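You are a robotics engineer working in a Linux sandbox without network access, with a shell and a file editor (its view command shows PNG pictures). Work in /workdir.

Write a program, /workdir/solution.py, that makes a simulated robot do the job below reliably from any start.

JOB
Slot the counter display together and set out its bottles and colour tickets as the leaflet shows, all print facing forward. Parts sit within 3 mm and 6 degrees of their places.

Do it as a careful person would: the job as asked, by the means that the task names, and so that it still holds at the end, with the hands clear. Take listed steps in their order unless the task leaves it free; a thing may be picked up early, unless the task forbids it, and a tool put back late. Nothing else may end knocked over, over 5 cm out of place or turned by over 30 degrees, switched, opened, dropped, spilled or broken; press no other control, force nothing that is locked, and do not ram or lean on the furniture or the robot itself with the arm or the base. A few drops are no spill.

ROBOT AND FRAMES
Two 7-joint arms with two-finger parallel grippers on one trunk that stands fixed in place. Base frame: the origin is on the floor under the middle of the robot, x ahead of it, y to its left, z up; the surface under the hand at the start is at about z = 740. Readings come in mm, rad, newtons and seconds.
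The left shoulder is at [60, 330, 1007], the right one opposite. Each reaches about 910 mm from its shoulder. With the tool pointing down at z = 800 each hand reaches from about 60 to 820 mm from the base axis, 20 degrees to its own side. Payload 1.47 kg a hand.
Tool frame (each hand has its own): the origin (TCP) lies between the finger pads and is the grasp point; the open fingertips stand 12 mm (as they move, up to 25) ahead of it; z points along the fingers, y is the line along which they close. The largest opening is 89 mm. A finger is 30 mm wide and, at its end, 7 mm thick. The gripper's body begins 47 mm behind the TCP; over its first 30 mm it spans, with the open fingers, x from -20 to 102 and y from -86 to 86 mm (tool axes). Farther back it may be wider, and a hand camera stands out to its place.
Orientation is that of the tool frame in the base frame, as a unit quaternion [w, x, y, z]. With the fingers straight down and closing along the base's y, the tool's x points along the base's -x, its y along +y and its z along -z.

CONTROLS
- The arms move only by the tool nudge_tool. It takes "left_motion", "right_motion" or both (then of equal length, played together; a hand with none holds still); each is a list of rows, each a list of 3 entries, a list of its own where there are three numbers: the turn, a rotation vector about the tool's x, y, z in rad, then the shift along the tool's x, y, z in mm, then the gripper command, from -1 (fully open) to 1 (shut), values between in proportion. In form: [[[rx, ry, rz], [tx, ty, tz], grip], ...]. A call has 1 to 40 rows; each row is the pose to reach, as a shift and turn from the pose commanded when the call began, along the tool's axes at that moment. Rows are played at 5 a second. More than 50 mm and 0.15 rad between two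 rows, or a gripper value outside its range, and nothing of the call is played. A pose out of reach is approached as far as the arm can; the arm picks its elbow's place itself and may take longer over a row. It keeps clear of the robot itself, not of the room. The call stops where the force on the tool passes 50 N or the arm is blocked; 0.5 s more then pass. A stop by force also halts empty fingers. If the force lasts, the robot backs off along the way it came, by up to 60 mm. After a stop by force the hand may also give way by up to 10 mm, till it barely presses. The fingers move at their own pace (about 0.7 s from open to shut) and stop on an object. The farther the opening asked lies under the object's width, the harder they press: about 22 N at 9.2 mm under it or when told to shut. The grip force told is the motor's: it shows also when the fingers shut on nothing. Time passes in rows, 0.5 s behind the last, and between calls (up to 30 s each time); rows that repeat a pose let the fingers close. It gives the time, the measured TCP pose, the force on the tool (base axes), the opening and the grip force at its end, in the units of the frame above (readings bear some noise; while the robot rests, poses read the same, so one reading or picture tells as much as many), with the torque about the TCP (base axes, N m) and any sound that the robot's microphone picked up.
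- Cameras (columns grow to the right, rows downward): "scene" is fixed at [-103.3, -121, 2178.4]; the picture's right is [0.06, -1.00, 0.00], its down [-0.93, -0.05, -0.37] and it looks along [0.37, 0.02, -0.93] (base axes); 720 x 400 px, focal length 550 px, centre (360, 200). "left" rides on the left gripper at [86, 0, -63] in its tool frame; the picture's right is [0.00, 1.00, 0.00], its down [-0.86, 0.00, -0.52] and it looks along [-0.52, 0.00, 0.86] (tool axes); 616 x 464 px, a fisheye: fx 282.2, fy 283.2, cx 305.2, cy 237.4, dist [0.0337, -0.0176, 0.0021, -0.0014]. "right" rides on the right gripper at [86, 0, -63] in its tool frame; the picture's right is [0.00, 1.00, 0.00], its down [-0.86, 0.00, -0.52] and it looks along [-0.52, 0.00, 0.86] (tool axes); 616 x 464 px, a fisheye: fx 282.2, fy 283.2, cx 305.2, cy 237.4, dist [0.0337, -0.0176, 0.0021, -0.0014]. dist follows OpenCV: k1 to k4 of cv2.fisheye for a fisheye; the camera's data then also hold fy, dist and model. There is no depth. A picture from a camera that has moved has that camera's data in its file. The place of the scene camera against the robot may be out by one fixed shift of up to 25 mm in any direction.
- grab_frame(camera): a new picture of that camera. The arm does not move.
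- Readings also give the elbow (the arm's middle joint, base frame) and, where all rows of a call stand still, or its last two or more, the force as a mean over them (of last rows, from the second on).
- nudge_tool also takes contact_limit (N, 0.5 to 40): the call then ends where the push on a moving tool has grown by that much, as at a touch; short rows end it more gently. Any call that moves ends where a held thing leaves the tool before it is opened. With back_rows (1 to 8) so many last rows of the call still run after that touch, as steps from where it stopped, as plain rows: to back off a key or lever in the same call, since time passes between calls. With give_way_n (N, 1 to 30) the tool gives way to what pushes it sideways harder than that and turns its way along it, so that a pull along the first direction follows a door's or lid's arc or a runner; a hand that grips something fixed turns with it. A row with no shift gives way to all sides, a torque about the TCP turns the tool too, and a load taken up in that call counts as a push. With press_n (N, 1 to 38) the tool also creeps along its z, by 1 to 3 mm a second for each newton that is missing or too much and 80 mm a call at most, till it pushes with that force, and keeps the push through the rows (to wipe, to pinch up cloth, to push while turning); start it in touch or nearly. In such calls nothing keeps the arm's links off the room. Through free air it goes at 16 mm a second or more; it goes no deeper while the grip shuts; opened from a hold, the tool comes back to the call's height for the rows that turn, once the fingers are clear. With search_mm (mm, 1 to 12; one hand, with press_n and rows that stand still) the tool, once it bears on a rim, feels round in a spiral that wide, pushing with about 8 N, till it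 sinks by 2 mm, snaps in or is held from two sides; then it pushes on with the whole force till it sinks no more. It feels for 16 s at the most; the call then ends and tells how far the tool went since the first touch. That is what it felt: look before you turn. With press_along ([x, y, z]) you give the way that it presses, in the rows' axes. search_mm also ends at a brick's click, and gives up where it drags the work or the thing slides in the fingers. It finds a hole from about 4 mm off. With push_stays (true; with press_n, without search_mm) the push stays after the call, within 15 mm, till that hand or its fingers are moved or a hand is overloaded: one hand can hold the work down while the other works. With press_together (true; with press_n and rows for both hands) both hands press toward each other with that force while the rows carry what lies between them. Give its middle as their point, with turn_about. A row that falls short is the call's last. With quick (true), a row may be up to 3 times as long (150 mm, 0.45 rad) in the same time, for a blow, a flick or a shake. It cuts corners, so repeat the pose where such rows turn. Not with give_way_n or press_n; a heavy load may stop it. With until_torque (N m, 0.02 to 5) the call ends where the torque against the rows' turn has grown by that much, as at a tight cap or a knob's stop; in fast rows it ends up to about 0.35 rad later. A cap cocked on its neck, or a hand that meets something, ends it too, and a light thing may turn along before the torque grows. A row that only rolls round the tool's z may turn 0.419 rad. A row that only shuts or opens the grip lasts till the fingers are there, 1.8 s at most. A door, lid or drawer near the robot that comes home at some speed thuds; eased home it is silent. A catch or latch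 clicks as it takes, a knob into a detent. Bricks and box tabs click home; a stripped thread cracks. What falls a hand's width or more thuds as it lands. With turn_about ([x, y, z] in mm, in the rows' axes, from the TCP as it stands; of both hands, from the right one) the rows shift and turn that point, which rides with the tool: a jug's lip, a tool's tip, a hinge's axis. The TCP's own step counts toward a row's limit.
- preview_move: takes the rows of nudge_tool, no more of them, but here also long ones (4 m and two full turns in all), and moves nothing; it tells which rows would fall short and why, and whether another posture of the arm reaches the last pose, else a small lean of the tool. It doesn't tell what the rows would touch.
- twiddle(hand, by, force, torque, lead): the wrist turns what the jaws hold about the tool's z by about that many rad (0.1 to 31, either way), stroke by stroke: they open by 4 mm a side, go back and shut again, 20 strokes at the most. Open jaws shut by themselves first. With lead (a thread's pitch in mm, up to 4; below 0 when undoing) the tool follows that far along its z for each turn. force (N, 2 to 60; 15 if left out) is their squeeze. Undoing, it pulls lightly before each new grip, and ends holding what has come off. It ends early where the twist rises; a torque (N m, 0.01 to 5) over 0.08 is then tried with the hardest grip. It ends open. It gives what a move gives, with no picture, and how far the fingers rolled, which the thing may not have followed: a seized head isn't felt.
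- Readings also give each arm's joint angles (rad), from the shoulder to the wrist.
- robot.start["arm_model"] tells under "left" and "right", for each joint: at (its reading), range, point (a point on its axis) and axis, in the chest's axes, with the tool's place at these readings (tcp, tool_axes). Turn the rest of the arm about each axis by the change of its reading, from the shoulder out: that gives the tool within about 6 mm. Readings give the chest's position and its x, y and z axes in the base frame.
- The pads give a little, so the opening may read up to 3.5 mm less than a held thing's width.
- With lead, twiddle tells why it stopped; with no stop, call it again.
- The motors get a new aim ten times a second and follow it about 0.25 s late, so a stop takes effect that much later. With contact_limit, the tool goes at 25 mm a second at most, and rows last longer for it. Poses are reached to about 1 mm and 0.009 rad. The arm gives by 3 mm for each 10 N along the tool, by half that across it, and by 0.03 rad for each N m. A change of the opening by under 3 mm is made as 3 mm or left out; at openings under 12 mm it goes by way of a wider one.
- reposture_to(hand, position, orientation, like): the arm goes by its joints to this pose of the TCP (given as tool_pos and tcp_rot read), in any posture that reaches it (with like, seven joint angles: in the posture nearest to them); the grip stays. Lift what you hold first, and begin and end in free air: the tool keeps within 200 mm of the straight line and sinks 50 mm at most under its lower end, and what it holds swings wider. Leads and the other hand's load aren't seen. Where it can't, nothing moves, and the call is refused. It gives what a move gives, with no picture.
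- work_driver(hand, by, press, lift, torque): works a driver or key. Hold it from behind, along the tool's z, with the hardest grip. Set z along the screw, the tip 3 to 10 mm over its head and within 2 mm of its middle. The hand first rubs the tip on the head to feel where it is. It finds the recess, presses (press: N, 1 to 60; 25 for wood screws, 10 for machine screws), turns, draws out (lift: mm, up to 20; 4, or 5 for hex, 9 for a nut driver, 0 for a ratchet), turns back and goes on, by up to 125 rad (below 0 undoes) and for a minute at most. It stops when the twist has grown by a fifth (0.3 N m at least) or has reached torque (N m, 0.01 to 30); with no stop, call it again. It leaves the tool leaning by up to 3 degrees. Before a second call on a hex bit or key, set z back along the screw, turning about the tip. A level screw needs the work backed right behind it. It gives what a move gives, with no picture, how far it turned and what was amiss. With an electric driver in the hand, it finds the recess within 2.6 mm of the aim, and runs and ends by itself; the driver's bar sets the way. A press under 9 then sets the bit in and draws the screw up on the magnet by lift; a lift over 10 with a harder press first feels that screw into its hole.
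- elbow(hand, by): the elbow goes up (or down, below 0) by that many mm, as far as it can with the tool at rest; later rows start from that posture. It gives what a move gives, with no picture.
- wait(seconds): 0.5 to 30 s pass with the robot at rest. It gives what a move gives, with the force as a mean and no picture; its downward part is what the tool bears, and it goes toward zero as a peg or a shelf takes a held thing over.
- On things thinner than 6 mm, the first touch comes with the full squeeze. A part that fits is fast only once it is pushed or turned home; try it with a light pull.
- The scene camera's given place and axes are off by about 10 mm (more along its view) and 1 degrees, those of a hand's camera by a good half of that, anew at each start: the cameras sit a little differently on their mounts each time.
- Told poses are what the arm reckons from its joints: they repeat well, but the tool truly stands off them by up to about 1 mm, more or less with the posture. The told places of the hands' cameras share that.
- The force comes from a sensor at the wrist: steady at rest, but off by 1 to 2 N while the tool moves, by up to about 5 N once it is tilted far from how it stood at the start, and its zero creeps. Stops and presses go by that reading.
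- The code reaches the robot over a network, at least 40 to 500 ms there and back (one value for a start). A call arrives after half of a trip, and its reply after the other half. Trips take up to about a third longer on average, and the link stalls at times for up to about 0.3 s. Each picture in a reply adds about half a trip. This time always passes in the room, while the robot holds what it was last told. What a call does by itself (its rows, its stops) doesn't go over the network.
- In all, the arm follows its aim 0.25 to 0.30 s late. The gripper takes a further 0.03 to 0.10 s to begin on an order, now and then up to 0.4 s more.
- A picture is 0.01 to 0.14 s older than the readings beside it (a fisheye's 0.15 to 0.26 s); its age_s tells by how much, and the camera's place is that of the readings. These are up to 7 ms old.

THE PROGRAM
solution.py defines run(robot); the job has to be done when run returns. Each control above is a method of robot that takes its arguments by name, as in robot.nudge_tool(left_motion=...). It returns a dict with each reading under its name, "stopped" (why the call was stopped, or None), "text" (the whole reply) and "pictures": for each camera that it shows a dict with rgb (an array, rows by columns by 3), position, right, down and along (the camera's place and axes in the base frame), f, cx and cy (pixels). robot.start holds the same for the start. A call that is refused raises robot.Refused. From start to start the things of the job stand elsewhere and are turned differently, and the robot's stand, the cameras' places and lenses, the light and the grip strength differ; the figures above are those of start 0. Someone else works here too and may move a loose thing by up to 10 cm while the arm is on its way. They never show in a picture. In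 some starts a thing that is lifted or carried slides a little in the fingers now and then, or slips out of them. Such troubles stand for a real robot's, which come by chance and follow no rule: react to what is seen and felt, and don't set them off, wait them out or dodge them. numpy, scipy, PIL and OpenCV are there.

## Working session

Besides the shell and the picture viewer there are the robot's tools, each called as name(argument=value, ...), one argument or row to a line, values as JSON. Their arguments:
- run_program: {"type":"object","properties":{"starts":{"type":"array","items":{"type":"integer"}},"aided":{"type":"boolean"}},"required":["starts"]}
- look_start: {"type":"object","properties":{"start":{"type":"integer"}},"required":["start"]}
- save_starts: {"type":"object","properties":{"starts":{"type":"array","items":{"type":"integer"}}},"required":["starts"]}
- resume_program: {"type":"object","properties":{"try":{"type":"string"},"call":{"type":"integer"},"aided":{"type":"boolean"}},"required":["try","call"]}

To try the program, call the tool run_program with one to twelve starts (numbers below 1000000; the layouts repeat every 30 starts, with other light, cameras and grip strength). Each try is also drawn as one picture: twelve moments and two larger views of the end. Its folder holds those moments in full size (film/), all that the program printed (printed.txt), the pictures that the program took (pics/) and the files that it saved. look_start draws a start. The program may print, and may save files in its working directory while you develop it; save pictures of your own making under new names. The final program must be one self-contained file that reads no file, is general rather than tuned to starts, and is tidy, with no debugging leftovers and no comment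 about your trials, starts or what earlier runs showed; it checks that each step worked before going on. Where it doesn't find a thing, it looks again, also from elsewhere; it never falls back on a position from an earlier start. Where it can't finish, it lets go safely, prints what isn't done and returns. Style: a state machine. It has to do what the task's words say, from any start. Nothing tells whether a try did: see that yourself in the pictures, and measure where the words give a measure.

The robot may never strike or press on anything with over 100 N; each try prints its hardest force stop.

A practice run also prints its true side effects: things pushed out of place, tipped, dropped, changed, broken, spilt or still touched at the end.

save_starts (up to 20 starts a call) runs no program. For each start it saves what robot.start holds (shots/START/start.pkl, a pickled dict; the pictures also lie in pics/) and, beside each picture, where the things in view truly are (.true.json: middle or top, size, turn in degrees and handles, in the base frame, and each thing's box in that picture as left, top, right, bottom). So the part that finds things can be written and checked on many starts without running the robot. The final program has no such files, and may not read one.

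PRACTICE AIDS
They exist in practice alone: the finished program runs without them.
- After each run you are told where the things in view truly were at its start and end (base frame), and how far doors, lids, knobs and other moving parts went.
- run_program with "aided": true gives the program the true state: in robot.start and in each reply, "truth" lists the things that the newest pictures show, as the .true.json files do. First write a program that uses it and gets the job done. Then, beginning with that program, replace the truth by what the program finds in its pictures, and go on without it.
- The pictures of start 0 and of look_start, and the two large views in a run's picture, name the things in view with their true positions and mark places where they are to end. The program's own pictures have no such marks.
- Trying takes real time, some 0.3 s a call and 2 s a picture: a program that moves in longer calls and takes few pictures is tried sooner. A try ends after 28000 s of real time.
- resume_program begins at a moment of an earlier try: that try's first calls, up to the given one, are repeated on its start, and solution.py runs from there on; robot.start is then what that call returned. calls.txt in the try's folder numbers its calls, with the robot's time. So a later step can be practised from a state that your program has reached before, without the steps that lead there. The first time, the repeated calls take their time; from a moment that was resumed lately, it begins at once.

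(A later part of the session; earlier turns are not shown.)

```bash
cd /workdir && sed -n 480,695p src/e_job.py
```

```text
        if self.missing():
            return self.search
        for place in self.places:
            if place.thing.pose is not None and place.tries and not place.thing.done:
                place.thing.done = place.is_filled(self.base)
        todo = [place for place in self.places if not place.thing.done and not place.thing.given_up
                and all(taker.done for taker in place.takers)]
        if not todo:
            return self.review
        for place in self.places:
            if place.thing.given_up and not place.revived and place.step < todo[0].step - 1:
                place.revive()
                return self.choose
        strewn = [place.thing for place in self.places if place.thing.pose is not None and place.misfit(self.base)[0] > 20
                  and clearance(place.thing.boxes(), placed(self.base.pose, DISPLAY)) < 0]
        self.wanted = place = min((place for place in todo if place.step == todo[0].step), key=lambda place: (
            place.tries // 3 + place.put_off, place.thing not in strewn, place.thing.astray or place.thing.lies()))
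        thing, place.tries = place.thing, place.tries + 1
        if place.tries > MOST_TRIES or place.put_off > 3:
            thing.given_up = True
            return self.choose
        first = [(other, 0) for other in self.loose() if other in strewn]
        if thing is self.sign and not thing.astray and self.header in self.loose() and self.room_between(self.header) < 45:
            first.append((self.header, 45))
        if thing.kind == 'bottle' and thing.lies() or thing.astray and place.put_off % 2 == (thing.kind != 'ticket'):
            first.append((thing, -np.inf))
        self.place = next(filter(None, itertools.starmap(self.spare_place, first)), place)
        return self.approach

    def room_between(self, other, pose=None):
        """The gap between the wanted thing and another, where that is or at a pose."""
        return clearance(placed(other.pose if pose is None else pose, other.shape.boxes), self.wanted.thing.boxes(), 85)

    def loose(self):
        """The other things that are still to be placed, those nearest to the wanted one first."""
        return sorted((place.thing for place in self.places if place is not self.wanted and place.thing.pose is not None
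                       and not place.thing.given_up and place.misfit(self.base)[0] > 20), key=self.room_between)

    def spare_place(self, thing, distance):
        """The free holder or spot of the mat, some distance from the wanted thing, where a thing is easiest to set down; or None."""
        def is_free(spot):
            boxes = placed(spot, thing.shape.boxes)
            others = joined(*[other.boxes() for other in self.things if other.pose is not None and other is not thing])
            roomy = clearance(boxes, others) >= 3 if holders else clearance(boxes, self.solids(thing), 45) >= 45
            return roomy and self.room_between(thing, spot) >= distance

        holders = {'panel': PANEL_HOLDERS, 'strip': STRIP_HOLDERS, 'ticket': TICKET_HOLDERS}.get(thing.kind)
        spots = holders or [shift(*point) for point in self.ground(np.arange(-190, 150, 45), np.arange(-400, 401, 45)) if point[2] == MAT_Z]
        spots = sorted(filter(is_free, (self.room @ spot for spot in spots)), key=lambda spot: np.linalg.norm(spot[:3, 3] - thing.middle()))
        places = [Place(thing, inverse(self.base.pose) @ spot, HOLDER_STAGES.get(thing.kind, [])) for spot in spots[:25]]
        costs = [min([grasp.cost for grasp in self.planner(place).direct(1)], default=np.inf) for place in places]
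        return places[np.argmin(costs)] if places and (min(costs) < np.inf or thing.astray or thing.lies()) else None

    def approach(self):
        """Brings a hand to the thing, and makes sure that it and its neighbours are still there."""
        thing, goal, planner = self.place.thing, self.place.goal(self.base), self.planner(self.place)
        skipped = 3 * ((self.wanted.tries - self.wanted.put_off - 1) // 2)
        grasps = planner.direct(6 + skipped)
        if thing.astray or thing.lies():
            easy, hard = [grasp for grasp in grasps if grasp.cost < 18], [grasp for grasp in grasps if grasp.cost >= 18]
            grasps = easy if len(easy) >= 6 + skipped else easy + [chain[0] for chain in planner.relays(6 + skipped)] + hard * (not thing.astray)
            if not grasps and thing.kind == 'strip' and planner.scoops(thing.pose):
                return self.scoop
            if all(planner.room_to_take(grasp) > 10 for grasp in grasps) and self.wanted.tries % 3 and any(planner.drags()):
                return self.drag
        for grasp in grasps[skipped:] + grasps[:skipped]:
            arm, poses = grasp.arm, [grasp.taking(thing)] + ([] if grasp.spin is None else [grasp.giving(goal)])
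            hover = perch(arm, poses[0], 50, self.obstacles(), grasp.opening, 10, grasp.way(thing))
            if hover is not None and self.make_room(arm, poses):
                DEV.plan(self, grasp, goal, grasps)  #DEV
                if self.travel(arm, hover, grasp.opening):
                    break
        else:
            return self.make_way
        self.grasp, views, before = grasp, self.snap(arm), thing.pose
        share = self.confirm(thing, views)
        DEV.fitted(self, 'hover', views, [thing], share, before)  #DEV
        if share < .35:
            thing.pose = before
            if not thing.vouched:
                thing.lose()
        self.recheck([other for other in self.things if other is not thing and not other.done and other.pose is not None
                      and np.linalg.norm(other.middle() - hover[:3, 3]) < 260], views)
        if self.missing() or apart(thing.pose, before)[0] > 8 or self.place.final and self.place.is_filled(self.base):
            return self.choose
        return self.take

    def make_way(self):
        """Deals with a thing that cannot be grasped.

        The others of its step go first. Then a neighbour is set aside, then any grip will do, and then it is looked at afresh.
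        """
        thing = self.place.thing
        DEV.note('NOTE no grasp', thing.name)  #DEV
        if self.wanted.put_off:
            near = [(other, max(45, self.room_between(other) + 15)) for other in self.loose() if self.room_between(other) < 70]
            spare = self.place is self.wanted and next(filter(None, itertools.starmap(self.spare_place, near)), None)
            if spare:
                self.place = spare
                return self.approach
            if not thing.astray:
                thing.astray = True
                return self.approach
            thing.lose()
        self.wanted.put_off += 1
        return self.choose

    def drag(self):
        """Draws a thing out of a tight spot with the fingertips, and leaves it to be looked at afresh."""
        for arm, opening, first, last in itertools.islice(self.planner(self.place).drags(), 6):
            hover = perch(arm, first, 50, self.obstacles(), opening, 10)
            if hover is not None and self.make_room(arm, [first, last]) and self.travel(arm, hover, opening):
                break
        else:
            return self.make_way
        self.grasp, thing = Grasp(arm, 0, None, 0, opening, True), self.place.thing
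        if not arm.feel(raised(first, 12), 3, 4) and arm.feel(raised(first, -6), 3, 1.5):
            here = arm.aim
            arm.play(line(here, frame((last - first)[:3, 3]) @ here, 5), press_n=5, press_along=(-UP @ here[:3, :3]).tolist())
            thing.pose = frame((arm.pose - here)[:3, 3]) @ thing.pose
        arm.feel(raised(arm.aim, 20), 10, 4)
        return self.back_off

    def scoop(self):
        """Takes a flat plate that is too wide for the fingers: they swing it up by an edge, and stand it down for a deeper hold."""
        thing = self.place.thing
        for self.grasp, (first, *arc) in self.planner(self.place).scoops(thing.pose)[:6]:
            arm, way = self.grasp.arm, square_to(UP, first[:3, 2])
            if self.make_room(arm, arc) and self.travel(arm, raised(raised(first, -12, way), 40), self.grasp.opening):
                break
        else:
            return self.make_way
        arm.settle(raised(raised(first, -12, way), 16))
        arm.feel(raised(raised(first, -12, way), -5), 3, 1.5)
        height = (arm.pose - first)[2, 3] + .4
        DEV.note('floor', height)  #DEV
        if height > 2.5:
            return self.back_off
        arm.feel(raised(raised(first, 1.5 - height / np.tan(np.radians(SCOOP_SLANT)), way), height), 5, 1.5)
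        arm.set_fingers(0)
        DEV.note('closed', arm.read('opening'), arm.read('wrist_force'))  #DEV
        if arm.read('opening') < 2 or arm.play(arc, contact_limit=12) or not arm.shut_on(self.grasp.width):
            return self.back_off
        arm.feel(raised(arc[-1], -25), 2.5, 1.5)
        DEV.note('stood', (arm.pose - arc[-1])[2, 3], arm.read('opening'))  #DEV
        arm.set_fingers(13)
        arm.feel(backed(arm.aim, -SCOOP_DEEPER), 4, 3)
        thing.pose = arm.pose @ inverse(self.grasp.grip)
        arm.set_fingers(0)
        return self.lift

    def take(self):
        """Shuts the fingers on the thing; at a fallen one they first feel for what it lies on."""
        thing, grasp, arm = self.place.thing, self.grasp, self.grasp.arm
        pose, way, thing.vouched = grasp.taking(thing), grasp.way(thing), False
        if arm.feel(arm.eased(raised(pose, 32, way)), 4, 5) or arm.feel(raised(pose, 12, way), 3, 4):
            return self.back_off
        if arm.feel(*((raised(pose, -2.5, way), 3, 1.5) if thing.astray else (pose, 3, 3))):
            DEV.note('floor', (arm.pose - pose)[:3, 3] @ way)  #DEV
            if (arm.pose - pose)[:3, 3] @ way > (5 if thing.astray else 3.5):
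                return self.back_off
            pose = raised(arm.aim, max(0, tip_length(grasp.width) - tip_length(grasp.opening) - .4), way)
        arm.set_fingers(0, pose)
        DEV.note('closed', arm.read('opening'), grasp.width, arm.read('wrist_force'))  #DEV
        if arm.read('opening') < 1 and thing.last_pose is not None and not thing.astray:
            thing.mirages.append(thing.middle())
        return self.lift

    def lift(self):
        thing, grasp, arm = self.place.thing, self.grasp, self.grasp.arm
        if not arm.shut_on(grasp.width):
            return self.back_off
        self.origin, self.fumbles, pose, others = thing.pose, 0, arm.aim, self.solids(thing)
        lift = next((height for height in range(14, 70, 6) if clearance(placed(raised(thing.pose, height), thing.shape.boxes), others) > 3), 14)
        arm.load, arm.grip, arm.width = thing, grasp.grip, arm.read('opening')
        if arm.feel(raised(pose, lift), 10, 4) and arm.feel(raised(pose, lift), 18, 2):
            arm.feel(pose, 3, 2)
            arm.load = None
            return self.back_off
        return self.carry

    def back_off(self):
        """Leaves a thing that could not be taken, to look at it afresh."""
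        DEV.note('NOTE back off', self.place.thing.name)  #DEV
        arm = self.grasp.arm
        arm.set_fingers(self.grasp.opening)
        if self.place.thing.astray:
            arm.feel(arm.eased(backed(arm.aim, 40)), 10, 4)
        self.rise(arm)
        self.place.thing.lose()
        return self.choose

    def rise(self, arm):
        """Feels a hand's way up into free air."""
        arm.sag = 0
        for _ in range(6):
            if arm.gap(arm.pose, self.obstacles()) > 8 or arm.feel(arm.eased(raised(arm.aim, 18)), 10, 4):
                break

    def hold_out(self):
        """Brings the held thing to where the other hand can take it. Returns the grasp for that hand."""
        giver, planner = self.grasp.arm, self.planner(self.place)
        self.grasp.grip, self.grasp.cost = giver.grip, 0
        chains = planner.relays(4 + self.place.tries, self.grasp)
        for chain in chains[self.place.tries // 2:] + chains[:self.place.tries // 2]:
            pose = planner.meeting(*chain[:2])[1] @ giver.grip
            if max(apart(pose, giver.pose)) < .5 or self.travel(giver, pose):
                return chain[1]
        raise Trouble(f'there is no way to hand the {self.place.thing.name} over')

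    def present(self):
        """Shows the thing to the other hand, which is to take it by a better grip."""
        giver, thing = self.grasp.arm, self.place.thing
        taker, thing.astray, giver.sag = self.other(giver), True, SAG / 2
        self.go_home(taker)
        self.hold_out()
```

```bash
cd /workdir && cat src/d_plan.py
```

```text
# ---------------------------------------------------------------- places and grasps

MOST_TRIES, SCOOP_SLANT, SCOOP_BITE, SCOOP_DEEPER = 9, 40, 5., 24.


class Place:
    """Where a thing goes: its seat in the base's frame, and the things that take it there.

    stages are the heights over the seat at which it has to find its way into something, each with
    the direction in which it can miss: 'x', 'y' or 'xy'. entry is the point of each side panel that
    it meets first. step is its turn in the job; a place without one only serves for the time being.
    """

    def __init__(self, thing, seat, stages, takers=(), entry=None, step=0):
        self.thing, self.seat, self.stages, self.takers, self.entry = thing, seat, stages, takers, entry
        self.step, self.final, self.depth = step, step > 0, stages[0][0] if stages else 0
        self.tries, self.put_off, self.revived = 0 if step else 1, 0, False

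    def revive(self):
        """Allows a few more tries."""
        self.tries, self.put_off = min(self.tries, MOST_TRIES - 3), min(self.put_off, 2)
        self.thing.given_up, self.revived = False, True

    def goal(self, base):
        """The seat as the takers stand now."""
        nominal = base.pose @ self.seat
        if self.entry:
            left, right = (carried(inverse(nominal) @ panel.pose, self.entry) for panel in self.takers)
            middle = (left + right) / 2
            yaw = np.degrees(np.arctan2(right[0] - left[0], left[1] - right[1]))
            return nominal @ shift(middle[0], middle[1], middle[2] - self.depth) @ turn('z', yaw)
        if self.takers and self.takers[0].kind == 'tier':
            pockets = carried(self.takers[0].pose, [(0, y, 12 - POCKET_DEPTH) for y in COLUMNS])
            nominal[:3, 3] = pockets[np.linalg.norm(pockets - nominal[:3, 3], axis=1).argmin()]
        return nominal

    def misfit(self, base):
        """How far the thing is from its seat, in mm and in degrees."""
        off = inverse(base.pose @ self.seat) @ self.thing.pose
        period = 360 / len(spins(self.thing))
        twist = abs((heading(off) + period / 2) % period - period / 2) if period > 90 else 0
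        axis = np.array([(0, 0, 0), (0, 0, self.thing.shape.height / 2)])
        return np.linalg.norm(carried(off, axis) - axis, axis=1).min(), max(twist, np.degrees(np.arccos(min(1, off[2, 2]))))

    def is_filled(self, base):
        distance, angle = self.misfit(base)
        return distance < 2.8 and angle < 5.5


class Grasp:
    """A way to hold a thing: the arm, the tool's pose on the thing, and the poses at both ends.

    spin is the thing's turn about its upright at the goal, or None if the grasp only serves to hand it over.
    An odd grasp is none of those by which the thing is usually carried.
    """

    def __init__(self, arm, cost, grip, width, opening, odd, tilt=0, spin=None):
        self.arm, self.cost, self.grip, self.width, self.opening = arm, cost, grip, width, opening
        self.odd, self.tilt, self.spin = odd, tilt, spin

    def taking(self, thing):
        return thing.pose @ self.grip @ turn('x', self.tilt)

    def way(self, thing):
        """The direction from which the hand comes to take the thing."""
        return -self.taking(thing)[:3, 2] if thing.astray else UP

    def hand(self, opening, *distances):
        """The hand's boxes on the thing, drawn back by each of the distances."""
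        return joined(*[placed(backed(self.grip, distance), hand_boxes(opening)) for distance in distances])

    def stand_off(self, thing, other):
        """How far the hand has to draw back to be well clear of the thing and of the other grasp's hand."""
        both = joined(thing.shape.boxes, other.hand(other.width, 0))
        return next((far for far in range(40, 150, 10) if clearance(self.hand(self.opening, far), both) >= 22), 150)

    def giving(self, goal):
        return goal @ turn('z', self.spin) @ self.grip


def pinch(point, yaw, lean, width):
    """The tool's pose with the pads on the vertical through point, their lowest corner level with it."""
    pose = attitude(yaw, lean)
    along = -np.clip(lean, -45, 45) / 5
    corner = min((pose[:3, :3] @ [x - along, 0, 0])[2] for x in (-15, 15))
    return frame(np.array(point, float) - [0, 0, corner]) @ pose @ shift(-along, 0, -tip_length(width))


def hold_cost(thing, grip, width):
    """How badly the pads hold a plate: little of it between them, or its weight far to one side."""
    pads = np.array([(x, 0, tip_length(width) - z) for x in around(12, 6) for z in np.arange(3, 38, 6)])
    touching = carried(grip, pads)
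    touching = touching[inside(touching, thing.shape.boxes)]
    if len(touching) < 9 or clearance(placed(grip, hand_boxes(width)[8:]), thing.shape.boxes) < 4:
        return np.inf
    lever = np.linalg.norm((touching.mean(0) - thing.shape.middle)[:2])
    return (len(pads) / len(touching) - 1) + (lever / 40) ** 2


def grips(thing):
    """Yields (cost, tool's pose on the thing, width there, opening to come and go with)."""
    height, leans = thing.shape.height, (0, 10, -10, 20, -20, 30, -30, 40, 50, 60, 72, 85)
    if thing.kind in ('panel', 'strip'):
        if thing.kind == 'panel':
            width, yaws, points = 6, (0, 180), [(x, 0, z) for x in (-2, 10, 22) for z in (46, 58)]
        else:
            bites = {32: (26, 22, 14), 44: (32, 25, 14), 160: (40, 55, 28)}[round(height)]
            width, yaws, points = 4, (90, 270), [(0, y, height - bite) for y in around(75, 15) for bite in bites]
        for point, yaw, lean in itertools.product(points, yaws, leans):
            grip = pinch(point, yaw, lean, width)
            yield hold_cost(thing, grip, width) + (lean / 30) ** 2, grip, width, width + (22 if height > 150 else 14)
    elif thing.kind == 'tier':
        inner = np.sqrt(POCKET_RADIUS[thing.colour] ** 2 - 15 ** 2)
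        for side, y, yaw in itertools.product((-1, 1), COLUMNS, (90, 270)):
            yield (y / 50) ** 2, pinch((side * (25 + inner) / 2, y, 12.8 - POCKET_DEPTH), yaw, 0, 25 - inner), 25 - inner, 33 - inner
    elif thing.kind == 'ticket':
        for x, (yaw, lean) in itertools.product((-3, -8), ((0, -8), (0, -14), (0, -22), (180, 30), (180, 40))):
            yield (lean / 25) ** 2 + (x / 8) ** 2, pinch((x, 0, TICKET_DEPTH + 3), yaw, lean, 34), 34, 42
    else:
        for yaw, lean in itertools.product(range(0, 360, 15), (0, 12, -12, 22, -22, 32, 42, 52)):
            grip = pinch((0, 0, height - CAP_HEIGHT), yaw, lean, 2 * CAP_RADIUS)
            yield ((lean - 12) / 30) ** 2, grip, 2 * CAP_RADIUS, 2 * CAP_RADIUS + 16


def body_grips(bottle):
    """Grips on a bottle's body, like those of grips(); the best come from the side that is on top, and open wide."""
    up, width = np.degrees(np.arctan2(bottle.pose[2, 1], bottle.pose[2, 0])), bottle.diameter
    for share, aside, (yaw, sign), lean, (bite, play) in itertools.product(
            (.16, .35, .55, .65), (0, 20, -20, 60, -60, 120, -120, 180), ((0, 1), (180, -1)), (45, 55, 68, 78, 88, 110, 135), ((11, 18), (8, 9))):
        past = (bite - 15 * abs(np.cos(np.radians(lean)))) / np.sin(np.radians(lean))
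        grip = shift(0, 0, share * bottle.shape.height) @ attitude(up + aside + yaw, sign * lean) @ shift(0, 0, past - tip_length(width))
        if play > 9 or abs(aside) < 60:
            yield (min(lean, 90) / 60) ** 2 + 2 * (.65 - share) + bool(aside) + (18 - play) / 6, grip, width, width + play


@functools.cache
def side_grips(shape):
    """Grips from all sides, by the faces or from edge to edge, like those of grips(); across the edges also aslant."""
    found, pads = [], np.array([(x, 0, tip_length(18) - z) for x in around(17.5, 2.5) for z in np.arange(-2.25, 38, 1.5)])
    proper = (abs(pads[:, 0]) < 14) & (pads[:, 2] < tip_length(18))
    flats = SIDES[abs(SIDES[:, shape.half.argmin(), 2]) > .5]
    for side, slant in [*itertools.product(SIDES, [0]), *itertools.product(flats, (-24, 24))]:
        side = shift(0, 0, shape.height / 2) @ side @ turn('x', slant)
        boxes = placed(inverse(side), shape.boxes)
        low, high = boxes[:, 0] - extents(boxes), boxes[:, 0] + extents(boxes)
        depths = {max(high[:, 2].max() - bite, low[:, 2].min() + .6) for bite in ((99,) if slant else (12, 28, 45))}
        for x, z, lean in itertools.product(np.linspace(low[:, 0].min(), high[:, 0].max(), 11), depths, (0, 20, -20, 40, -40)):
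            points = carried(pinch((x, 0, z), 0, lean, 18), pads)
            over = ((points[:, None] >= low) & (points[:, None] <= high))[..., ::2].all(2)
            near, far = low[over.any(0), 1].min(initial=999), high[over.any(0), 1].max(initial=-999)
            patch = points[proper & (over & (low[:, 1] < near + .5)).any(1) & (over & (high[:, 1] > far - .5)).any(1), ::2]
            if len(patch) >= 5 and far - near < 72:
                grip, width = side @ pinch((x, (near + far) / 2, z), 0, lean, far - near), far - near
                if clearance(placed(grip, joined(hand_boxes(width + 16), hand_boxes(width + 1)[8:])), shape.boxes) > 3:
                    lever = np.linalg.norm(patch.mean(0) - carried(inverse(side), shape.middle)[::2])
                    strain = shape.weight * lever / np.linalg.norm(patch - patch.mean(0), axis=1).mean()
                    found.append((25 / len(patch) + (strain / (3 if slant else 9)) ** 2 + (lean / 35) ** 2 + abs(slant) / 4, grip, width, width + 16))
    return found


def spins(thing):
    """Turns about its own upright that leave a thing looking the same."""
    return {'bottle': range(0, 360, 15), 'tier': (0, 180)}.get(thing.kind, (0,))


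def perch(arm, pose, height, obstacles, opening, gap, way=UP):
    """A pose about height over another, a little to the front if need be, with room all round; or None."""
    for back, more in ((0, 0), (18, 0), (0, 25), (18, 25), (0, 60), (0, 110)):
        there = arm.eased(shift(-back, 0, 0) @ raised(pose, height + more, way))
        if arm.strain(there) < np.inf and arm.gap(there, obstacles, opening) >= gap:
            return there
    return None


class Planner:
    """Finds the least awkward grasps that are in reach and have room, both at a thing and at its goal."""

    def __init__(self, arms, place, goal, obstacles, room):
        self.arms, self.thing, self.goal, self.depth, self.obstacles = arms, place.thing, goal, place.depth, obstacles
        thing, self.known, self.room = self.thing, {}, room
        self.grips = [(*grip, False) for grip in grips(thing) if grip[0] < np.inf]
        if thing.astray or thing.lies():
            self.grips += [(*grip, True) for grip in (body_grips(thing) if thing.kind == 'bottle' else side_grips(thing.shape))]
        self.costs, self.poses, _, _, odd = map(np.array, zip(*self.grips))
        self.no_start = np.where(~odd & (thing.kind == 'bottle' and thing.lies()), np.inf, 0)
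        self.no_end = np.where(odd & (place.final or thing.kind in ('panel', 'strip')), np.inf, 0)

    def grasp(self, arm, index, cost, tilt=0, spin=None):
        return Grasp(arm, self.costs[index] + cost, *self.grips[index][1:], tilt, spin)

    def reach(self, arm, poses, lift):
        measure = arm.effort if self.thing.astray else arm.strain
        return np.maximum(measure(poses), measure(raised(poses, lift))) + (np.maximum(0, -arm.side * poses[:, 1, 3]) / 130) ** 2

    def take_costs(self, arm):
        """How awkward each grip is at the thing, and the tilt that makes it least so."""
        tilts = np.array({'strip': (0, 2, -2, 4, -4), 'tier': (0, 3, -3, 6, -6, 10, -10)}.get(self.thing.kind, (0,)))
        tilts = tilts[:1] if self.thing.astray else tilts
        costs = np.array([self.reach(arm, self.thing.pose @ self.poses @ turn('x', tilt), 14) + abs(tilt) for tilt in tilts]) / 2
        return costs.min(0) + self.no_start, tilts[costs.argmin(0)]

    def give_costs(self, arm, spin):
        return self.reach(arm, self.goal @ turn('z', spin) @ self.poses, self.depth + 18) + self.no_end

    def tightness(self, arm, pose, opening, way=UP):
        """How little room a hand has on its way to a pose; where it feels its way, it may touch at the end."""
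        key = arm, pose.round(1).tobytes(), opening, way is UP
            around_it = joined(self.obstacles, *[grown(other.boxes(other.rest), 30) for other in self.arms if other is not arm])
            gaps = [clearance(arm.boxes(raised(pose, height, way), opening), around_it) for height in (0, 16, 34) + (6,) * (way is not UP)]
            possible = min(gaps) >= (-2.5 if way is UP else -1) and arm.strain(arm.eased(raised(pose, 50, way))) < np.inf
            self.known[key] = (max(0, 7 - min(gaps[way is not UP:])) / 2) ** 2 if possible else np.inf

    def room_to_take(self, grasp):
        """The tightness on the way to the thing; with an odd grasp nothing else may come between the fingers."""
        pose = grasp.taking(self.thing)
        cost = self.tightness(grasp.arm, pose, grasp.opening, grasp.way(self.thing))
        if cost < np.inf and grasp.odd and clearance(placed(raised(pose, 4), hand_boxes(grasp.width + 4)[:4]), self.obstacles) < 0:
            return np.inf
        return cost

    def room_to_give(self, grasp):
        return self.tightness(grasp.arm, grasp.giving(self.goal), grasp.width + 5)

    def direct(self, count):
        """The best grasps that bring the thing to its goal with one hand."""
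        options, best = [], []
        for arm in self.arms:
            takes, tilts = self.take_costs(arm)
            for spin in spins(self.thing):
                costs = takes + self.give_costs(arm, spin)
                options += [self.grasp(arm, k, costs[k], tilts[k], spin) for k in np.nonzero(costs < np.inf)[0]]
        for grasp in options:
            grasp.cost += abs(wrapped(heading(grasp.giving(self.goal)) - heading(grasp.taking(self.thing)))) / 150
        for grasp in sorted(options, key=lambda grasp: grasp.cost):
            if len(best) >= count and grasp.cost >= best[count - 1].cost:
                break
            grasp.cost += self.room_to_take(grasp)
            grasp.cost += self.room_to_give(grasp) if grasp.cost < np.inf else 0
            if grasp.cost < np.inf:
                best = sorted(best + [grasp], key=lambda grasp: grasp.cost)
        return best[:count]

    def offers(self):
        """For each arm, easy poses in which to hold a thing out, and how awkward they are; low ones over the table count as better."""
        chance, offers = np.random.default_rng(0), {}
        for arm in self.arms:
            poses = np.tile(np.eye(4), (20000, 1, 1))
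            poses[:, :3, :3] = Rotation.from_quat(chance.normal(size=(20000, 4))).as_matrix()
            poses[:, :3, 3] = chance.uniform((340, -140, 860), (640, 140, 1100), (20000, 3))
            poses[0] = arm.pose
            costs = np.maximum(arm.effort(poses), arm.effort(backed(poses, 55))) + (poses[:, 2, 3] - 860) / 100
            costs += 2 * ramp(poses[:, 0, 3] - self.room[0, 3], -140, -200)
            costs[0] -= 2
            offers[arm] = poses[costs < 7], costs[costs < 7]
        return offers

    def meeting(self, giver, taker, bound=np.inf):
        """How awkward it is to pass the thing from one grasp to another, and the thing's best pose for it."""
        gap = clearance(giver.hand(giver.width, 0), taker.hand(taker.opening, 0, 25))
        gap = min(gap, clearance(giver.hand(giver.width + 10, 0, 25), taker.hand(taker.width, 0))) if gap > 2 else gap
        if gap <= 2:
            return np.inf, None
        poses, costs = self.offers[giver.arm]
        poses = poses @ inverse(giver.grip)
        costs = costs + taker.arm.effort(poses @ taker.grip) + (max(0, 14 - gap) / 5) ** 2
        best = costs.argsort()[:min(8, (costs < bound).sum())]
        ways = [(grasp, grasp.stand_off(self.thing, other)) for grasp, other in ((giver, taker), (taker, giver)) if len(best)]
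        for k in best:
            if all(grasp.arm.effort(backed(poses[k] @ grasp.grip, far)) < 9 for grasp, far in ways):
                one, two = ([grasp.arm.boxes(backed(poses[k] @ grasp.grip, back), grasp.opening) for back in (0, far)] for grasp, far in ways)
                pairs = (one[0], two[0]), (one[0], two[1]), (one[1], two[0])
                if (clearance(joined(*one, *two, placed(poses[k], self.thing.shape.boxes)), self.obstacles) > 24
                        and all(min(clearance(a[-5:], b), clearance(a, b[-5:])) > 25 for a, b in pairs)):
                    return costs[k], poses[k]
        return np.inf, None

    def relays(self, count, held=None):
        """The best chains of grasps that bring the thing to its goal from hand to hand, by a random search."""
        chance, best, draws = np.random.default_rng(0), [], 2000

        def drawn(arm, costs, turns=(None,)):
            odds = np.exp(-(self.costs + costs) / 2.5).ravel()
            picks = chance.choice(len(odds), draws, p=odds / odds.sum()) if odds.any() else ()
            grasps = {k: self.grasp(arm, k % len(self.costs), costs.flat[k], 0, turns[k // len(self.costs)]) for k in set(picks)}
            return [grasps[k] for k in picks]

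        for length, arms in itertools.product((2, 3), (self.arms, self.arms[::-1])):
            if held and held.arm is not arms[0] or length == 3 and best and best[0][0] < 18:
                continue
            last, turns = arms[1 - length % 2], spins(self.thing)
            firsts = [held] * draws if held else drawn(arms[0], self.take_costs(arms[0])[0])
            middles = [drawn(arms[1], 0 * self.costs)] * (length - 2)
            lasts = drawn(last, np.array([self.give_costs(last, spin) for spin in turns]), turns)
            for chain in dict.fromkeys(zip(firsts, *middles, lasts)):
                cost, bound = sum(grasp.cost for grasp in chain) + 3 * (length - 2), best[count - 1][0] if len(best) >= count else 50
                cost += self.room_to_take(chain[0]) if cost < bound and not held else 0
                cost += self.room_to_give(chain[-1]) if cost < bound else 0
                for giver, taker in zip(chain, chain[1:]):
                    cost += self.meeting(giver, taker, bound - cost)[0] if cost < bound else 0
                if cost < bound:
                    best = sorted(best + [(cost, chain)], key=lambda result: result[0])
        DEV.relays(best[:count])  #DEV
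        return [chain for _, chain in best[:count]]

    def scoops(self, pose):
        """Ways to get a finger under an edge of a plate at a pose, and to swing it up about the opposite edge; best first.

        Each is the grasp that the plate then stands ready for, and the tool's poses on the way there.
        """
        shape, found = self.thing.shape, []
        for arm, side, aside in itertools.product(self.arms, SIDES[abs(SIDES[:, shape.half.argmin(), 1]) > .5], (0, -25, 25)):
            _, thick, deep = abs(shape.half @ side[:3, :3])
            edge = shift(0, 0, shape.height / 2) @ side @ shift(aside, 0, -deep)
            up, slope = np.sign((pose @ edge)[2, 1]), np.degrees(np.arcsin(-(pose @ edge)[2, 2]))
            hinge = pose @ edge @ shift(0, -up * thick, 2 * deep)

            def swung(angle):
                slant = max(SCOOP_SLANT - angle, 0)
                corner = hinge @ turn('x', up * (angle - slope)) @ shift(0, 0, -2 * deep) @ turn('x', up * slant)
                return corner @ shift(0, up * (thick + slant / 7), SCOOP_BITE - tip_length(2 * thick))

            if abs(slope) < SCOOP_SLANT and arm.gap(swung(slope), self.obstacles, 16) > -1.5:
                poses = np.array([swung(angle) for angle in np.linspace(slope, 85, 18)])
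                cost = arm.effort(np.array([raised(poses[0], 40), *poses])).max() + deep / 40 + abs(aside) / 15
                if cost < 25 and all(arm.gap(there, self.obstacles, 16) > 3 for there in poses[1:]):
                    grip = edge @ shift(0, 0, SCOOP_BITE + SCOOP_DEEPER - tip_length(2 * thick))
                    found.append((Grasp(arm, cost, grip, 2 * thick, 16, True), list(poses)))
        return sorted(found, key=lambda way: way[0].cost)

    def drags(self):
        """Yields ways to press on a flat-lying thing and draw it to where it is easier to take: arm, opening, first and last pose."""
        thing, shape, opening = self.thing, self.thing.shape, max(14, .55 * self.thing.diameter)
        standing = self.obstacles[(self.obstacles[:, 0] + extents(self.obstacles))[:, 2] > self.room[2, 3] + MAT_Z + 4]
        top = (thing.boxes()[:, 0] + extents(thing.boxes()))[:, 2].max()

        def gap(step):
            return clearance(placed(frame(step) @ thing.pose, shape.boxes), standing, 45)

        def ease(step):
            return 45 * bool(self.scoops(frame(step) @ thing.pose)) if np.median(shape.half) > 75 else gap(step)

        steps, least, needed = [], min(gap(0 * UP), 0) - 1, ease(0 * UP) + 12
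        for way, _ in compass(36) if top - thing.middle()[2] < shape.half.min() + 12 else ():
            for far in itertools.takewhile(lambda far: gap(way * far) > least, range(10, 260, 10)):
                end = carried(inverse(self.room), thing.middle() + way * far) * (1, 1, 0)
                if far % 20 == 0 and inside(end[None], grown(MAT, (-30, -30, 50)))[0] and ease(way * far) >= needed:
                    steps.append((far / 12 - ease(way * far), way * far))
        yaws = np.degrees(np.arctan2(thing.pose[1, 2], thing.pose[0, 2])) + np.arange(0, 360, 180 if thing.diameter else 30)
        for _, step in sorted(steps, key=lambda step: step[0])[:40]:
            for lean, yaw, arm in itertools.product((0, 20, -20), yaws, self.arms):
                press = pinch(thing.middle() + UP * .8 * shape.half.min(), yaw, lean, opening)
                poses = [frame(step * share) @ press for share in np.linspace(0, 1, 9)]
                if arm.strain(np.array(poses)).max() < 4 and all(arm.gap(pose, standing, opening) > 3 for pose in poses):
                    yield arm, opening, press, poses[-1]


def viewpoints(arm, focus, azimuth, slope, distance, roll=None):
    """Tool poses whose camera sees the focus, best first: looking along azimuth, slope degrees down."""
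    wish = carried(turn('z', azimuth) @ turn('y', slope), (1, 0, 0))
    roll, leeway, options = (arm.posture(arm.pose)[3], 150, []) if roll is None else (roll, 12, [])
    for yaw, lean in itertools.product(range(0, 360, 15), (-48, -36, -24, -12, 0, 15, 30, 45, 60)):
        pose = attitude(yaw, lean)
        for aside, dip in itertools.product((0, -22, 22), (-15, 3)):
            ray = carried(pose @ turn('y', dip) @ turn('x', aside), (0, 0, 1))
            off = np.degrees(np.arccos(min(1, ray @ wish)))
            for scale in (1, 1.25, 1.55, 1.95) if off < 42 else ():
                there = frame(focus - ray * distance * scale - pose[:3, :3] @ CAMERA_PLACE) @ pose
                options.append(((off / 14) ** 2 + (aside / 30) ** 2 + .4 * (dip > 0) + 4 * (scale - 1), there))
    costs, poses = map(np.array, zip(*options))
    costs += 2.5 * arm.strain(poses) + abs(arm.posture(poses)[3] - roll) / leeway
    return poses[costs.argsort()[:np.isfinite(costs).sum()]]
```

```bash
cd /workdir && cat src/c_arm.py
```

```text
# ---------------------------------------------------------------- the arms

class Trouble(Exception):
    """A step did not work as planned."""


DOWN = frame(axes=np.diag([-1., 1, -1]))
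CAMERA_PLACE = np.array([86., 0, -63])
UPPER_ARM, FOREARM, STRETCH_LIMIT, ELBOW_PLAY = 297.7, 351.2, 645., 55.
TRAVEL_GAP, TRAVEL_STEP, SAG = 12., 32., 24.
PALM = blocks((-22, 35, -54, 54, -80, -46), (-37, 37, -50, 50, -150, -80), (-58, -33, -25, 25, -118, -80),
              (73, 112, -14, 14, -97, -62), (35, 112, -12, 12, -160, -90), (-46, 46, -56, 46, -305, -150))


def attitude(yaw, lean=0.):
    """The tool pointing down, leaning about its closing axis (above 0 lifts the camera) and turned."""
    return turn('z', yaw) @ turn('y', lean) @ DOWN


def tip_length(opening):
    return np.sqrt(55 ** 2 - (opening / 2 - 9) ** 2) - 29.9


def hand_boxes(opening):
    """The hand in the tool's frame; the first four boxes are the fingers' ends."""
    half, tip = opening / 2, tip_length(opening)
    swing = np.arcsin((half - 9) / 55) + np.radians(28)
    wide, high = 36.5 + 51 * np.sin(swing), 51 * np.cos(swing) - 91
    parts = [(15, half, half + 7, tip - 12, tip), (16, half, half + 12.5, tip - 38, tip - 12),
             (10, half + 2, half + 22, tip - 52, tip - 38), (16, half + 4, half + 33, -76, tip - 52),
             (8, 20, (half + 33 + wide) / 2, -80, (tip - 54 + high + 9) / 2), (8, 20, wide, -95, high + 8)]
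    return joined(blocks(*[(-x, x, s * a, s * b, c, d) for x, a, b, c, d in parts for s in (-1, 1)]), PALM)


def line(start, end, step, spin=None):
    """Evenly spaced poses after start up to end; spin is the turn about the vertical on the way."""
    spin = wrapped(heading(end) - heading(start)) if spin is None else spin
    first, last = ((turn('z', -heading(pose)) @ pose)[:3, :3] for pose in (start, end))
    tilt, way = Rotation.from_matrix(first.T @ last).as_rotvec(), end[:3, 3] - start[:3, 3]
    count = int(max(np.linalg.norm(way) / step, (abs(np.radians(spin)) + np.linalg.norm(tilt)) / .11)) + 1
    return [frame(start[:3, 3] + way * s) @ turn('z', heading(start) + spin * s) @ frame(axes=first) @ screw(np.r_[0, 0, 0, tilt * s])
            for s in np.arange(1, count + 1) / count]


class Link:
    """The robot's controls, with the newest readings kept."""

    def __init__(self, robot):
        self.robot, self.reading = robot, robot.start

    def call(self, control, **arguments):
        try:
            reply = getattr(self.robot, control)(**arguments)
        except self.robot.Refused as refusal:
            raise Trouble(f'{control} was refused: {refusal}')
        if 'left_tool_pos' in reply:
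            self.reading = reply
        DEV.call(control, arguments, reply)  #DEV
        return reply


class Arm:
    """One arm: its readings, what it can reach, the room it takes up, and its moves."""

    def __init__(self, link, name):
        self.link, self.name, self.side = link, name, 1 if name == 'left' else -1
        self.model = {key: np.array(value) for key, value in link.robot.start['arm_model'][name].items()}
        self.chest = frame(link.reading['chest position'])
        self.shoulder = carried(self.chest, self.model['point'][0])
        self.camera = Camera(link.robot.start['pictures'][name])
        self.rest = frame(self.shoulder + [265, 0, 110]) @ attitude(180)
        self.asked_opening, self.asked_axes = 89., self.pose[:3, :3]
        self.load, self.grip, self.width, self.sag, self.snags = None, None, 0., 0., []

    def read(self, key):
        return self.link.reading[f'{self.name}_{key}']

    @property
    def pose(self):
        w, x, y, z = self.read('tcp_rot')
        return frame(self.read('tool_pos'), Rotation.from_quat([x, y, z, w]).as_matrix())

    @property
    def aim(self):
        """Where the tool is, turned as it was last asked to be."""
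        return frame(self.read('tool_pos'), self.asked_axes)

    @property
    def angles(self):
        return np.array(self.read('joint angles'))

    def joints(self, pose):
        """The arm with its elbow on top: the tool's root, the wrist, the elbow, and the forearm's two axes."""
        tool = pose[..., :3, 2]
        cuff = pose[..., :3, 3] - 247 * tool
        forearm = unit(cuff - self.shoulder) + [0, 0, .3]
        for _ in range(5):
            wrist = cuff - 76 * square_to(tool, forearm)
            along = unit(wrist - self.shoulder)
            span, up = dot(wrist - self.shoulder, along), square_to(along, np.array([0, 0, 1]))
            ahead = (span ** 2 + UPPER_ARM ** 2 - FOREARM ** 2) / (2 * span)
            height = np.sqrt(np.maximum(UPPER_ARM ** 2 - ahead ** 2, 0))
            slope = np.arctan2(height, span - ahead) + .2225
            forearm = along * np.cos(slope) - up * np.sin(slope)
        return cuff, wrist, self.shoulder + along * ahead + up * height, forearm, -along * np.sin(slope) - up * np.cos(slope)

    def posture(self, pose):
        """The arm's stretch, and the wrist's twist, bend and roll; the roll cannot pass 0 or 360 degrees."""
        cuff, wrist, _, forearm, under = self.joints(pose)
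        x, y, z = (pose[..., :3, k] for k in range(3))
        twist, bend = (np.arccos(np.clip(cosine, -1, 1)) for cosine in (dot(square_to(forearm, z), under), dot(forearm, z)))
        roll = np.arctan2(dot(wrist - cuff, y), dot(wrist - cuff, x)) % (2 * np.pi)
        return np.linalg.norm(wrist - self.shoulder, axis=-1), *(np.degrees(angle[..., 0]) for angle in (twist, bend, roll))

    def off_limits(self, pose):
        """Whether the hand would be too near the trunk or over the shoulder, or where it has lately been stopped."""
        place = pose[..., :3, 3]
        cuff = place - 247 * pose[..., :3, 2]
        near = (place[..., 0] < 200) | (cuff[..., 0] < 130) | (np.linalg.norm((cuff - self.shoulder)[..., :2], axis=-1) < 140)
        return near | (np.linalg.norm(place[..., None, :] - np.reshape(self.snags, (-1, 3)), axis=-1) < 20).any(-1)

    def strain(self, pose):
        """How awkward a pose is; infinite where the arm cannot take it."""
        stretch, twist, bend, roll = self.posture(pose)
        slack = 180 - abs(roll - 180)
        possible = (stretch > 160) & (stretch < STRETCH_LIMIT) & (twist < 85) & (bend > 10) & (slack > 14) & ~self.off_limits(pose)
        excesses = (stretch - 612) / 16, (260 - stretch) / 40, (twist - 45) / 20, (30 - bend) / 10, (40 - slack) / 14
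        return np.where(possible, (np.maximum(excesses, 0) ** 2).sum(0), np.inf)[()]

    def effort(self, pose):
        """The strain, and more where the tool is turned far from pointing down or the wrist is folded back."""
        excesses = (pose[..., 2, 2] + .55) / .22, (abs(pose[..., 2, 1]) - .4) / .3, (self.posture(pose)[2] - 90) / 10
        return self.strain(pose) + (np.maximum(excesses, 0) ** 2).sum(0) + np.where(pose[..., 2, 2] > -.05, np.inf, 0)

    def bearing(self, point):
        return np.degrees(np.arctan2(point[1] - self.shoulder[1], point[0] - self.shoulder[0]))

    def eased(self, pose):
        """The pose, tilted toward the shoulder if that brings it into reach."""
        toward = self.bearing(pose[:3, 3])
        for degrees in (0, 2, 4, 7, 10, 14, 18):
            tilted = frame(pose[:3, 3]) @ turn('z', toward) @ turn('y', -degrees) @ turn('z', -toward) @ frame(axes=pose[:3, :3])
            if self.posture(tilted)[0] < STRETCH_LIMIT - 3:
                return tilted
        return pose

    def links(self, tool, wrist, elbow, play=0.):
        """Boxes round the wrist, the forearm, the upper arm, and the elbow's housing, which stands out to the side."""
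        cuff, out = tool[:3, 3] - 247 * tool[:3, 2], self.side * unit(np.cross(elbow - self.shoulder, wrist - self.shoulder))
        hinge, housing = self.side * unit(np.cross(tool[:3, 2], cuff - wrist)), elbow + out * (68 + play / 2)
        return joined(bar(cuff, wrist, hinge, 140, 92), bar(wrist + 24 * hinge, elbow + 24 * hinge, hinge, 156, 95),
                      bar(elbow, self.shoulder, out, 130 + 2 * play, 110), bar(housing, housing + .2 * (wrist - elbow), out, 136 + play, 96))

    def links_at(self, angles):
        tool, points, _ = self.chain(angles)
        return self.links(tool, points[4], points[3])

    def boxes(self, pose=None, opening=None):
        """The hand and arm as they stand, or as they would stand at a pose."""
        links = self.links_at(self.angles) if pose is None else self.links(pose, *self.joints(pose)[1:3], ELBOW_PLAY / 2)
        return joined(placed(self.pose if pose is None else pose, hand_boxes(self.read('opening') if opening is None else opening)), links)

    def gap(self, pose, obstacles, opening=None, some=slice(None)):
        """The room that the arm, or some of its boxes, would have at a pose; a load may hang lower by its sag."""
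        load = [placed(raised(pose, -sag) @ inverse(self.grip), self.load.shape.boxes) for sag in (0, self.sag)] if self.load else []
        return clearance(joined(self.boxes(pose, opening)[some], *load), obstacles)

    def go(self, goal, obstacles, opening=None):
        """Goes to the goal if there is a clear way, and tells whether there was."""
        legs = self.route(goal, obstacles, max(self.read('opening'), opening or 0))
        if legs:
            self.asked_opening = opening or self.asked_opening
            self.follow(legs, obstacles)
        return bool(legs)

    def route(self, goal, obstacles, opening):
        """Legs of poses that lead to the goal clear of the obstacles, or None."""
        start = self.pose
        _, twist, bend, roll = self.posture(start)
        most_twist, least_bend, least_slack = max(92, twist + 3), min(8, bend - 2), min(12, 178 - abs(roll - 180))

        def gap(pose):
            return self.gap(pose, obstacles, opening)

        def leg(first, last, step=TRAVEL_STEP):
            """The straight way between two poses; it may be as tight as they are only near them."""
            spin = wrapped(heading(last) - heading(first))
            spin += 360 * round((self.posture(last)[3] - self.posture(first)[3] - spin) / 360)
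            poses = line(first, last, step, spin)
            stretch, twist, bend, roll = self.posture(np.array(poses))
            possible = (stretch > 155) & (stretch < STRETCH_LIMIT + 3) & (twist < most_twist) & (bend > least_bend)
            possible[1:] &= ~self.off_limits(np.array(poses))[1:]
            if not possible.all() or abs(roll - 180).max() > 180 - least_slack or abs(np.diff(roll)).max(initial=0) > 30:
                return None
            before, after = gap(first) - 2, gap(last) - 2
            clear = all(gap(pose) >= min(TRAVEL_GAP, before + k, after + len(poses) - k) for k, pose in enumerate(poses[:-1]))
            return poses if clear else None

        def exits(pose):
            """Chains of ever higher poses that lead away from a pose."""
            chains = [[pose]]
            for height in (30, 35, 40, 45, 50, 60):
                last = chains[-1][-1]
                higher = max((self.eased(shift(-back, 0, height) @ last) for back in (0, 12)), key=lambda pose: min(gap(pose), 16))
                if gap(higher) < min(TRAVEL_GAP, gap(last) - 1) or not leg(last, higher):
                    break
                chains.append(chains[-1] + [higher])
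            return chains

        def stitched(up, vias, down):
            stops = [up[-1], *vias, down[-1]]
            rise, fall = ([pose for a, b in zip(chain, chain[1:]) for pose in line(a, b, 20)] for chain in (up, down[::-1]))
            return [poses for poses in (rise, *map(leg, stops, stops[1:]), fall) if poses]

        if gap(goal) < 0:
            return None
        ups, downs = ([chain for chain in chains if gap(chain[-1]) >= TRAVEL_GAP] or chains[-1:] for chains in map(exits, (start, goal)))
        pairs = sorted(itertools.product(ups, downs), key=lambda pair: len(pair[0] + pair[1]) + abs(pair[0][-1][2, 3] - pair[1][-1][2, 3]) / 60)
        for up, down in pairs[:16] + pairs[16:][-1:]:
            if leg(up[-1], down[-1]):
                return stitched(up, [], down)
        chance, outward, inward = np.random.default_rng(0), *([(chain, []) for chain in chains[::-2]] for chains in (ups, downs))
        for count in range(120):
            place = chance.dirichlet((1, 1, 1)) @ np.array([start, goal, self.rest])[:, :3, 3] + chance.normal(0, 30 + count, 3)
            via = frame((*place[:2], chance.uniform(930, 1200))) @ attitude(self.bearing(place) + chance.uniform(40, 320))
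            if self.strain(via) < 3 and gap(via) >= TRAVEL_GAP:
                out = next(((up, vias + [via]) for up, vias in outward[:7] if leg((up + vias)[-1], via)), None)
                back = next(((down, [via] + vias) for down, vias in inward[:7] if leg(via, (vias + down[-1:])[0])), None)
                if out and back:
                    return stitched(out[0], out[1] + back[1][1:], back[0])
                outward, inward = outward + [out] * bool(out), inward + [back] * bool(back)
        return None

    def play(self, poses, **options):
        """Sends poses as rows. Returns why the arm stopped early, or None."""
        while poses:
            origin = self.pose
            if apart(origin, frame(axes=self.asked_axes))[1] < .7:
                origin[:3, :3] = self.asked_axes
            rows = [unscrew(inverse(origin) @ pose) for pose in poses[:40]]
            rows = list(itertools.takewhile(lambda row: np.linalg.norm(row[3:]) < 1.9, rows))
            command = float(np.clip(1 - 2 * self.asked_opening / 89, -1, 1))
            motion = [[row[3:].tolist(), row[:3].tolist(), command] for row in rows]
            stopped = self.link.call('nudge_tool', **{f'{self.name}_motion': motion}, **options)['stopped']
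            self.asked_axes = (self.pose if stopped else poses[len(rows) - 1])[:3, :3]
            if self.load:
                self.load.pose = self.pose @ inverse(self.grip)
                if not self.holds():
                    raise Trouble(f'the {self.load.name} left the fingers')
            if stopped:
                return stopped
            distance, angle = apart(self.pose, poses[len(rows) - 1])
            if distance > 10 or angle > 2.5:
                return 'it fell short'
            poses = poses[len(rows):]
        return None

    def shut_on(self, width):
        return max(1.5, width - 4.5) < self.read('opening') < width + 2.5

    def holds(self):
        return self.read('opening') > max(1.5, self.width - 6)

    def chain(self, angles):
        """The tool's pose, and a point and the axis of each joint, at some joint angles."""
        pose, points, axes = self.chest, [], []
        for point, axis, angle in zip(self.model['point'], self.model['axis'], angles - self.model['at']):
            points.append(carried(pose, point))
            axes.append(pose[:3, :3] @ axis)
            pose = pose @ frame(point) @ screw(np.r_[0, 0, 0, axis * angle]) @ frame(-point)
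        return pose @ frame(self.model['tcp'], self.model['tool_axes'].T), np.array(points), np.array(axes)

    def nearer(self, angles, goal, free=np.ones(7)):
        """The least change of the free joints that brings the tool to the goal, to first order."""
        pose, points, axes = self.chain(angles)
        miss = np.r_[(goal - pose)[:3, 3] / 300, unscrew(goal @ inverse(pose))[3:]]
        change = np.linalg.pinv(np.hstack([np.cross(axes, pose[:3, 3] - points) / 300, axes]) * free[:, None], .003).T @ miss
        return angles + change / max(1, abs(change).max() / .4)

    def swing(self, angles):
        """How far the elbow has left its place on top; at 1 it has used up its play."""
        pose, points, _ = self.chain(angles)
        return max(np.linalg.norm(self.joints(pose)[2] - points[3]) / ELBOW_PLAY, abs(angles[2]))

    def playable(self, poses, obstacles):
        """How many of the poses the arm can pass before its elbow swings out too far, or toward an obstacle."""
        angles = self.angles
        most, least = max(.85, self.swing(angles) + .2), min(15, clearance(self.links_at(angles)[1:], obstacles) - 1)
        for count, pose in enumerate(poses):
            angles = self.nearer(self.nearer(angles, pose), pose)
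            if self.swing(angles) > most or clearance(self.links_at(angles)[1:], obstacles) < least:
                return count
        return len(poses)

    def raise_elbow(self, obstacles):
        """Brings the elbow back on top, with the tool kept still if it has little room."""
        if self.gap(self.pose, obstacles, some=slice(-3)) > 25:
            self.straighten(self.aim)
        else:
            self.link.call('elbow', hand=self.name, by=300)

    def follow(self, legs, obstacles):
        """Plays legs through free air, stopping to raise the elbow where it would swing out."""
        for poses in legs:
            while poses:
                count = self.playable(poses, obstacles)
                if count < len(poses) and self.swing(self.angles) > (.5 if count else .2):
                    self.raise_elbow(obstacles)
                    count = self.playable(poses, obstacles)
                stopped = self.play(poses[:max(count, 1)])
                if stopped:
                    reached = np.argmin([apart(pose, self.pose)[0] for pose in poses])
                    self.snags.append(poses[min(reached + 1, len(poses) - 1)][:3, 3])
                    raise Trouble(f'the {self.name} arm did not get through: {stopped}')
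                poses = poses[max(count, 1):]
        if self.swing(self.angles) > .3 and abs(self.angles[6]) > 2.6:
            self.raise_elbow(obstacles)

    def feel(self, goal, force, step=2.):
        """Moves gently toward the goal. Returns whether something was met."""
        return self.play(line(self.pose, goal, step), contact_limit=force) is not None

    def settle(self, goal):
        """Goes to the goal with a fading wobble, which keeps the wrist's joints from sticking short of it."""
        wobble = [goal @ screw(np.r_[0, 0, 0, .6 * size, .6 * size, size]) for size in (.024, -.018, .013, -.009, .006, -.003, 0)]
        if self.play(line(self.pose, goal, 10) + wobble):
            raise Trouble(f'the {self.name} hand met something')

    def set_fingers(self, opening, pose=None):
        self.asked_opening = opening
        self.play([self.aim if pose is None else pose] * 4)

    def straighten(self, pose):
        """Goes to a pose in free air by the joints, so that the elbow ends up on top."""
        _, _, bend, roll = self.posture(pose)
        like = np.radians([-self.side * self.bearing(self.joints(pose)[1]), -15, 0, 115, 0, bend, self.side * (roll - 180)])
        for _ in range(14):
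            like = self.nearer(like, pose, np.arange(7) != 2)
        x, y, z, w = Rotation.from_matrix(pose[:3, :3]).as_quat().tolist()
        try:
            self.link.call('reposture_to', hand=self.name, position=pose[:3, 3].tolist(), orientation=[w, x, y, z], like=like.tolist())
        except Trouble:
            self.link.call('elbow', hand=self.name, by=300)
        self.asked_axes = self.pose[:3, :3]
```

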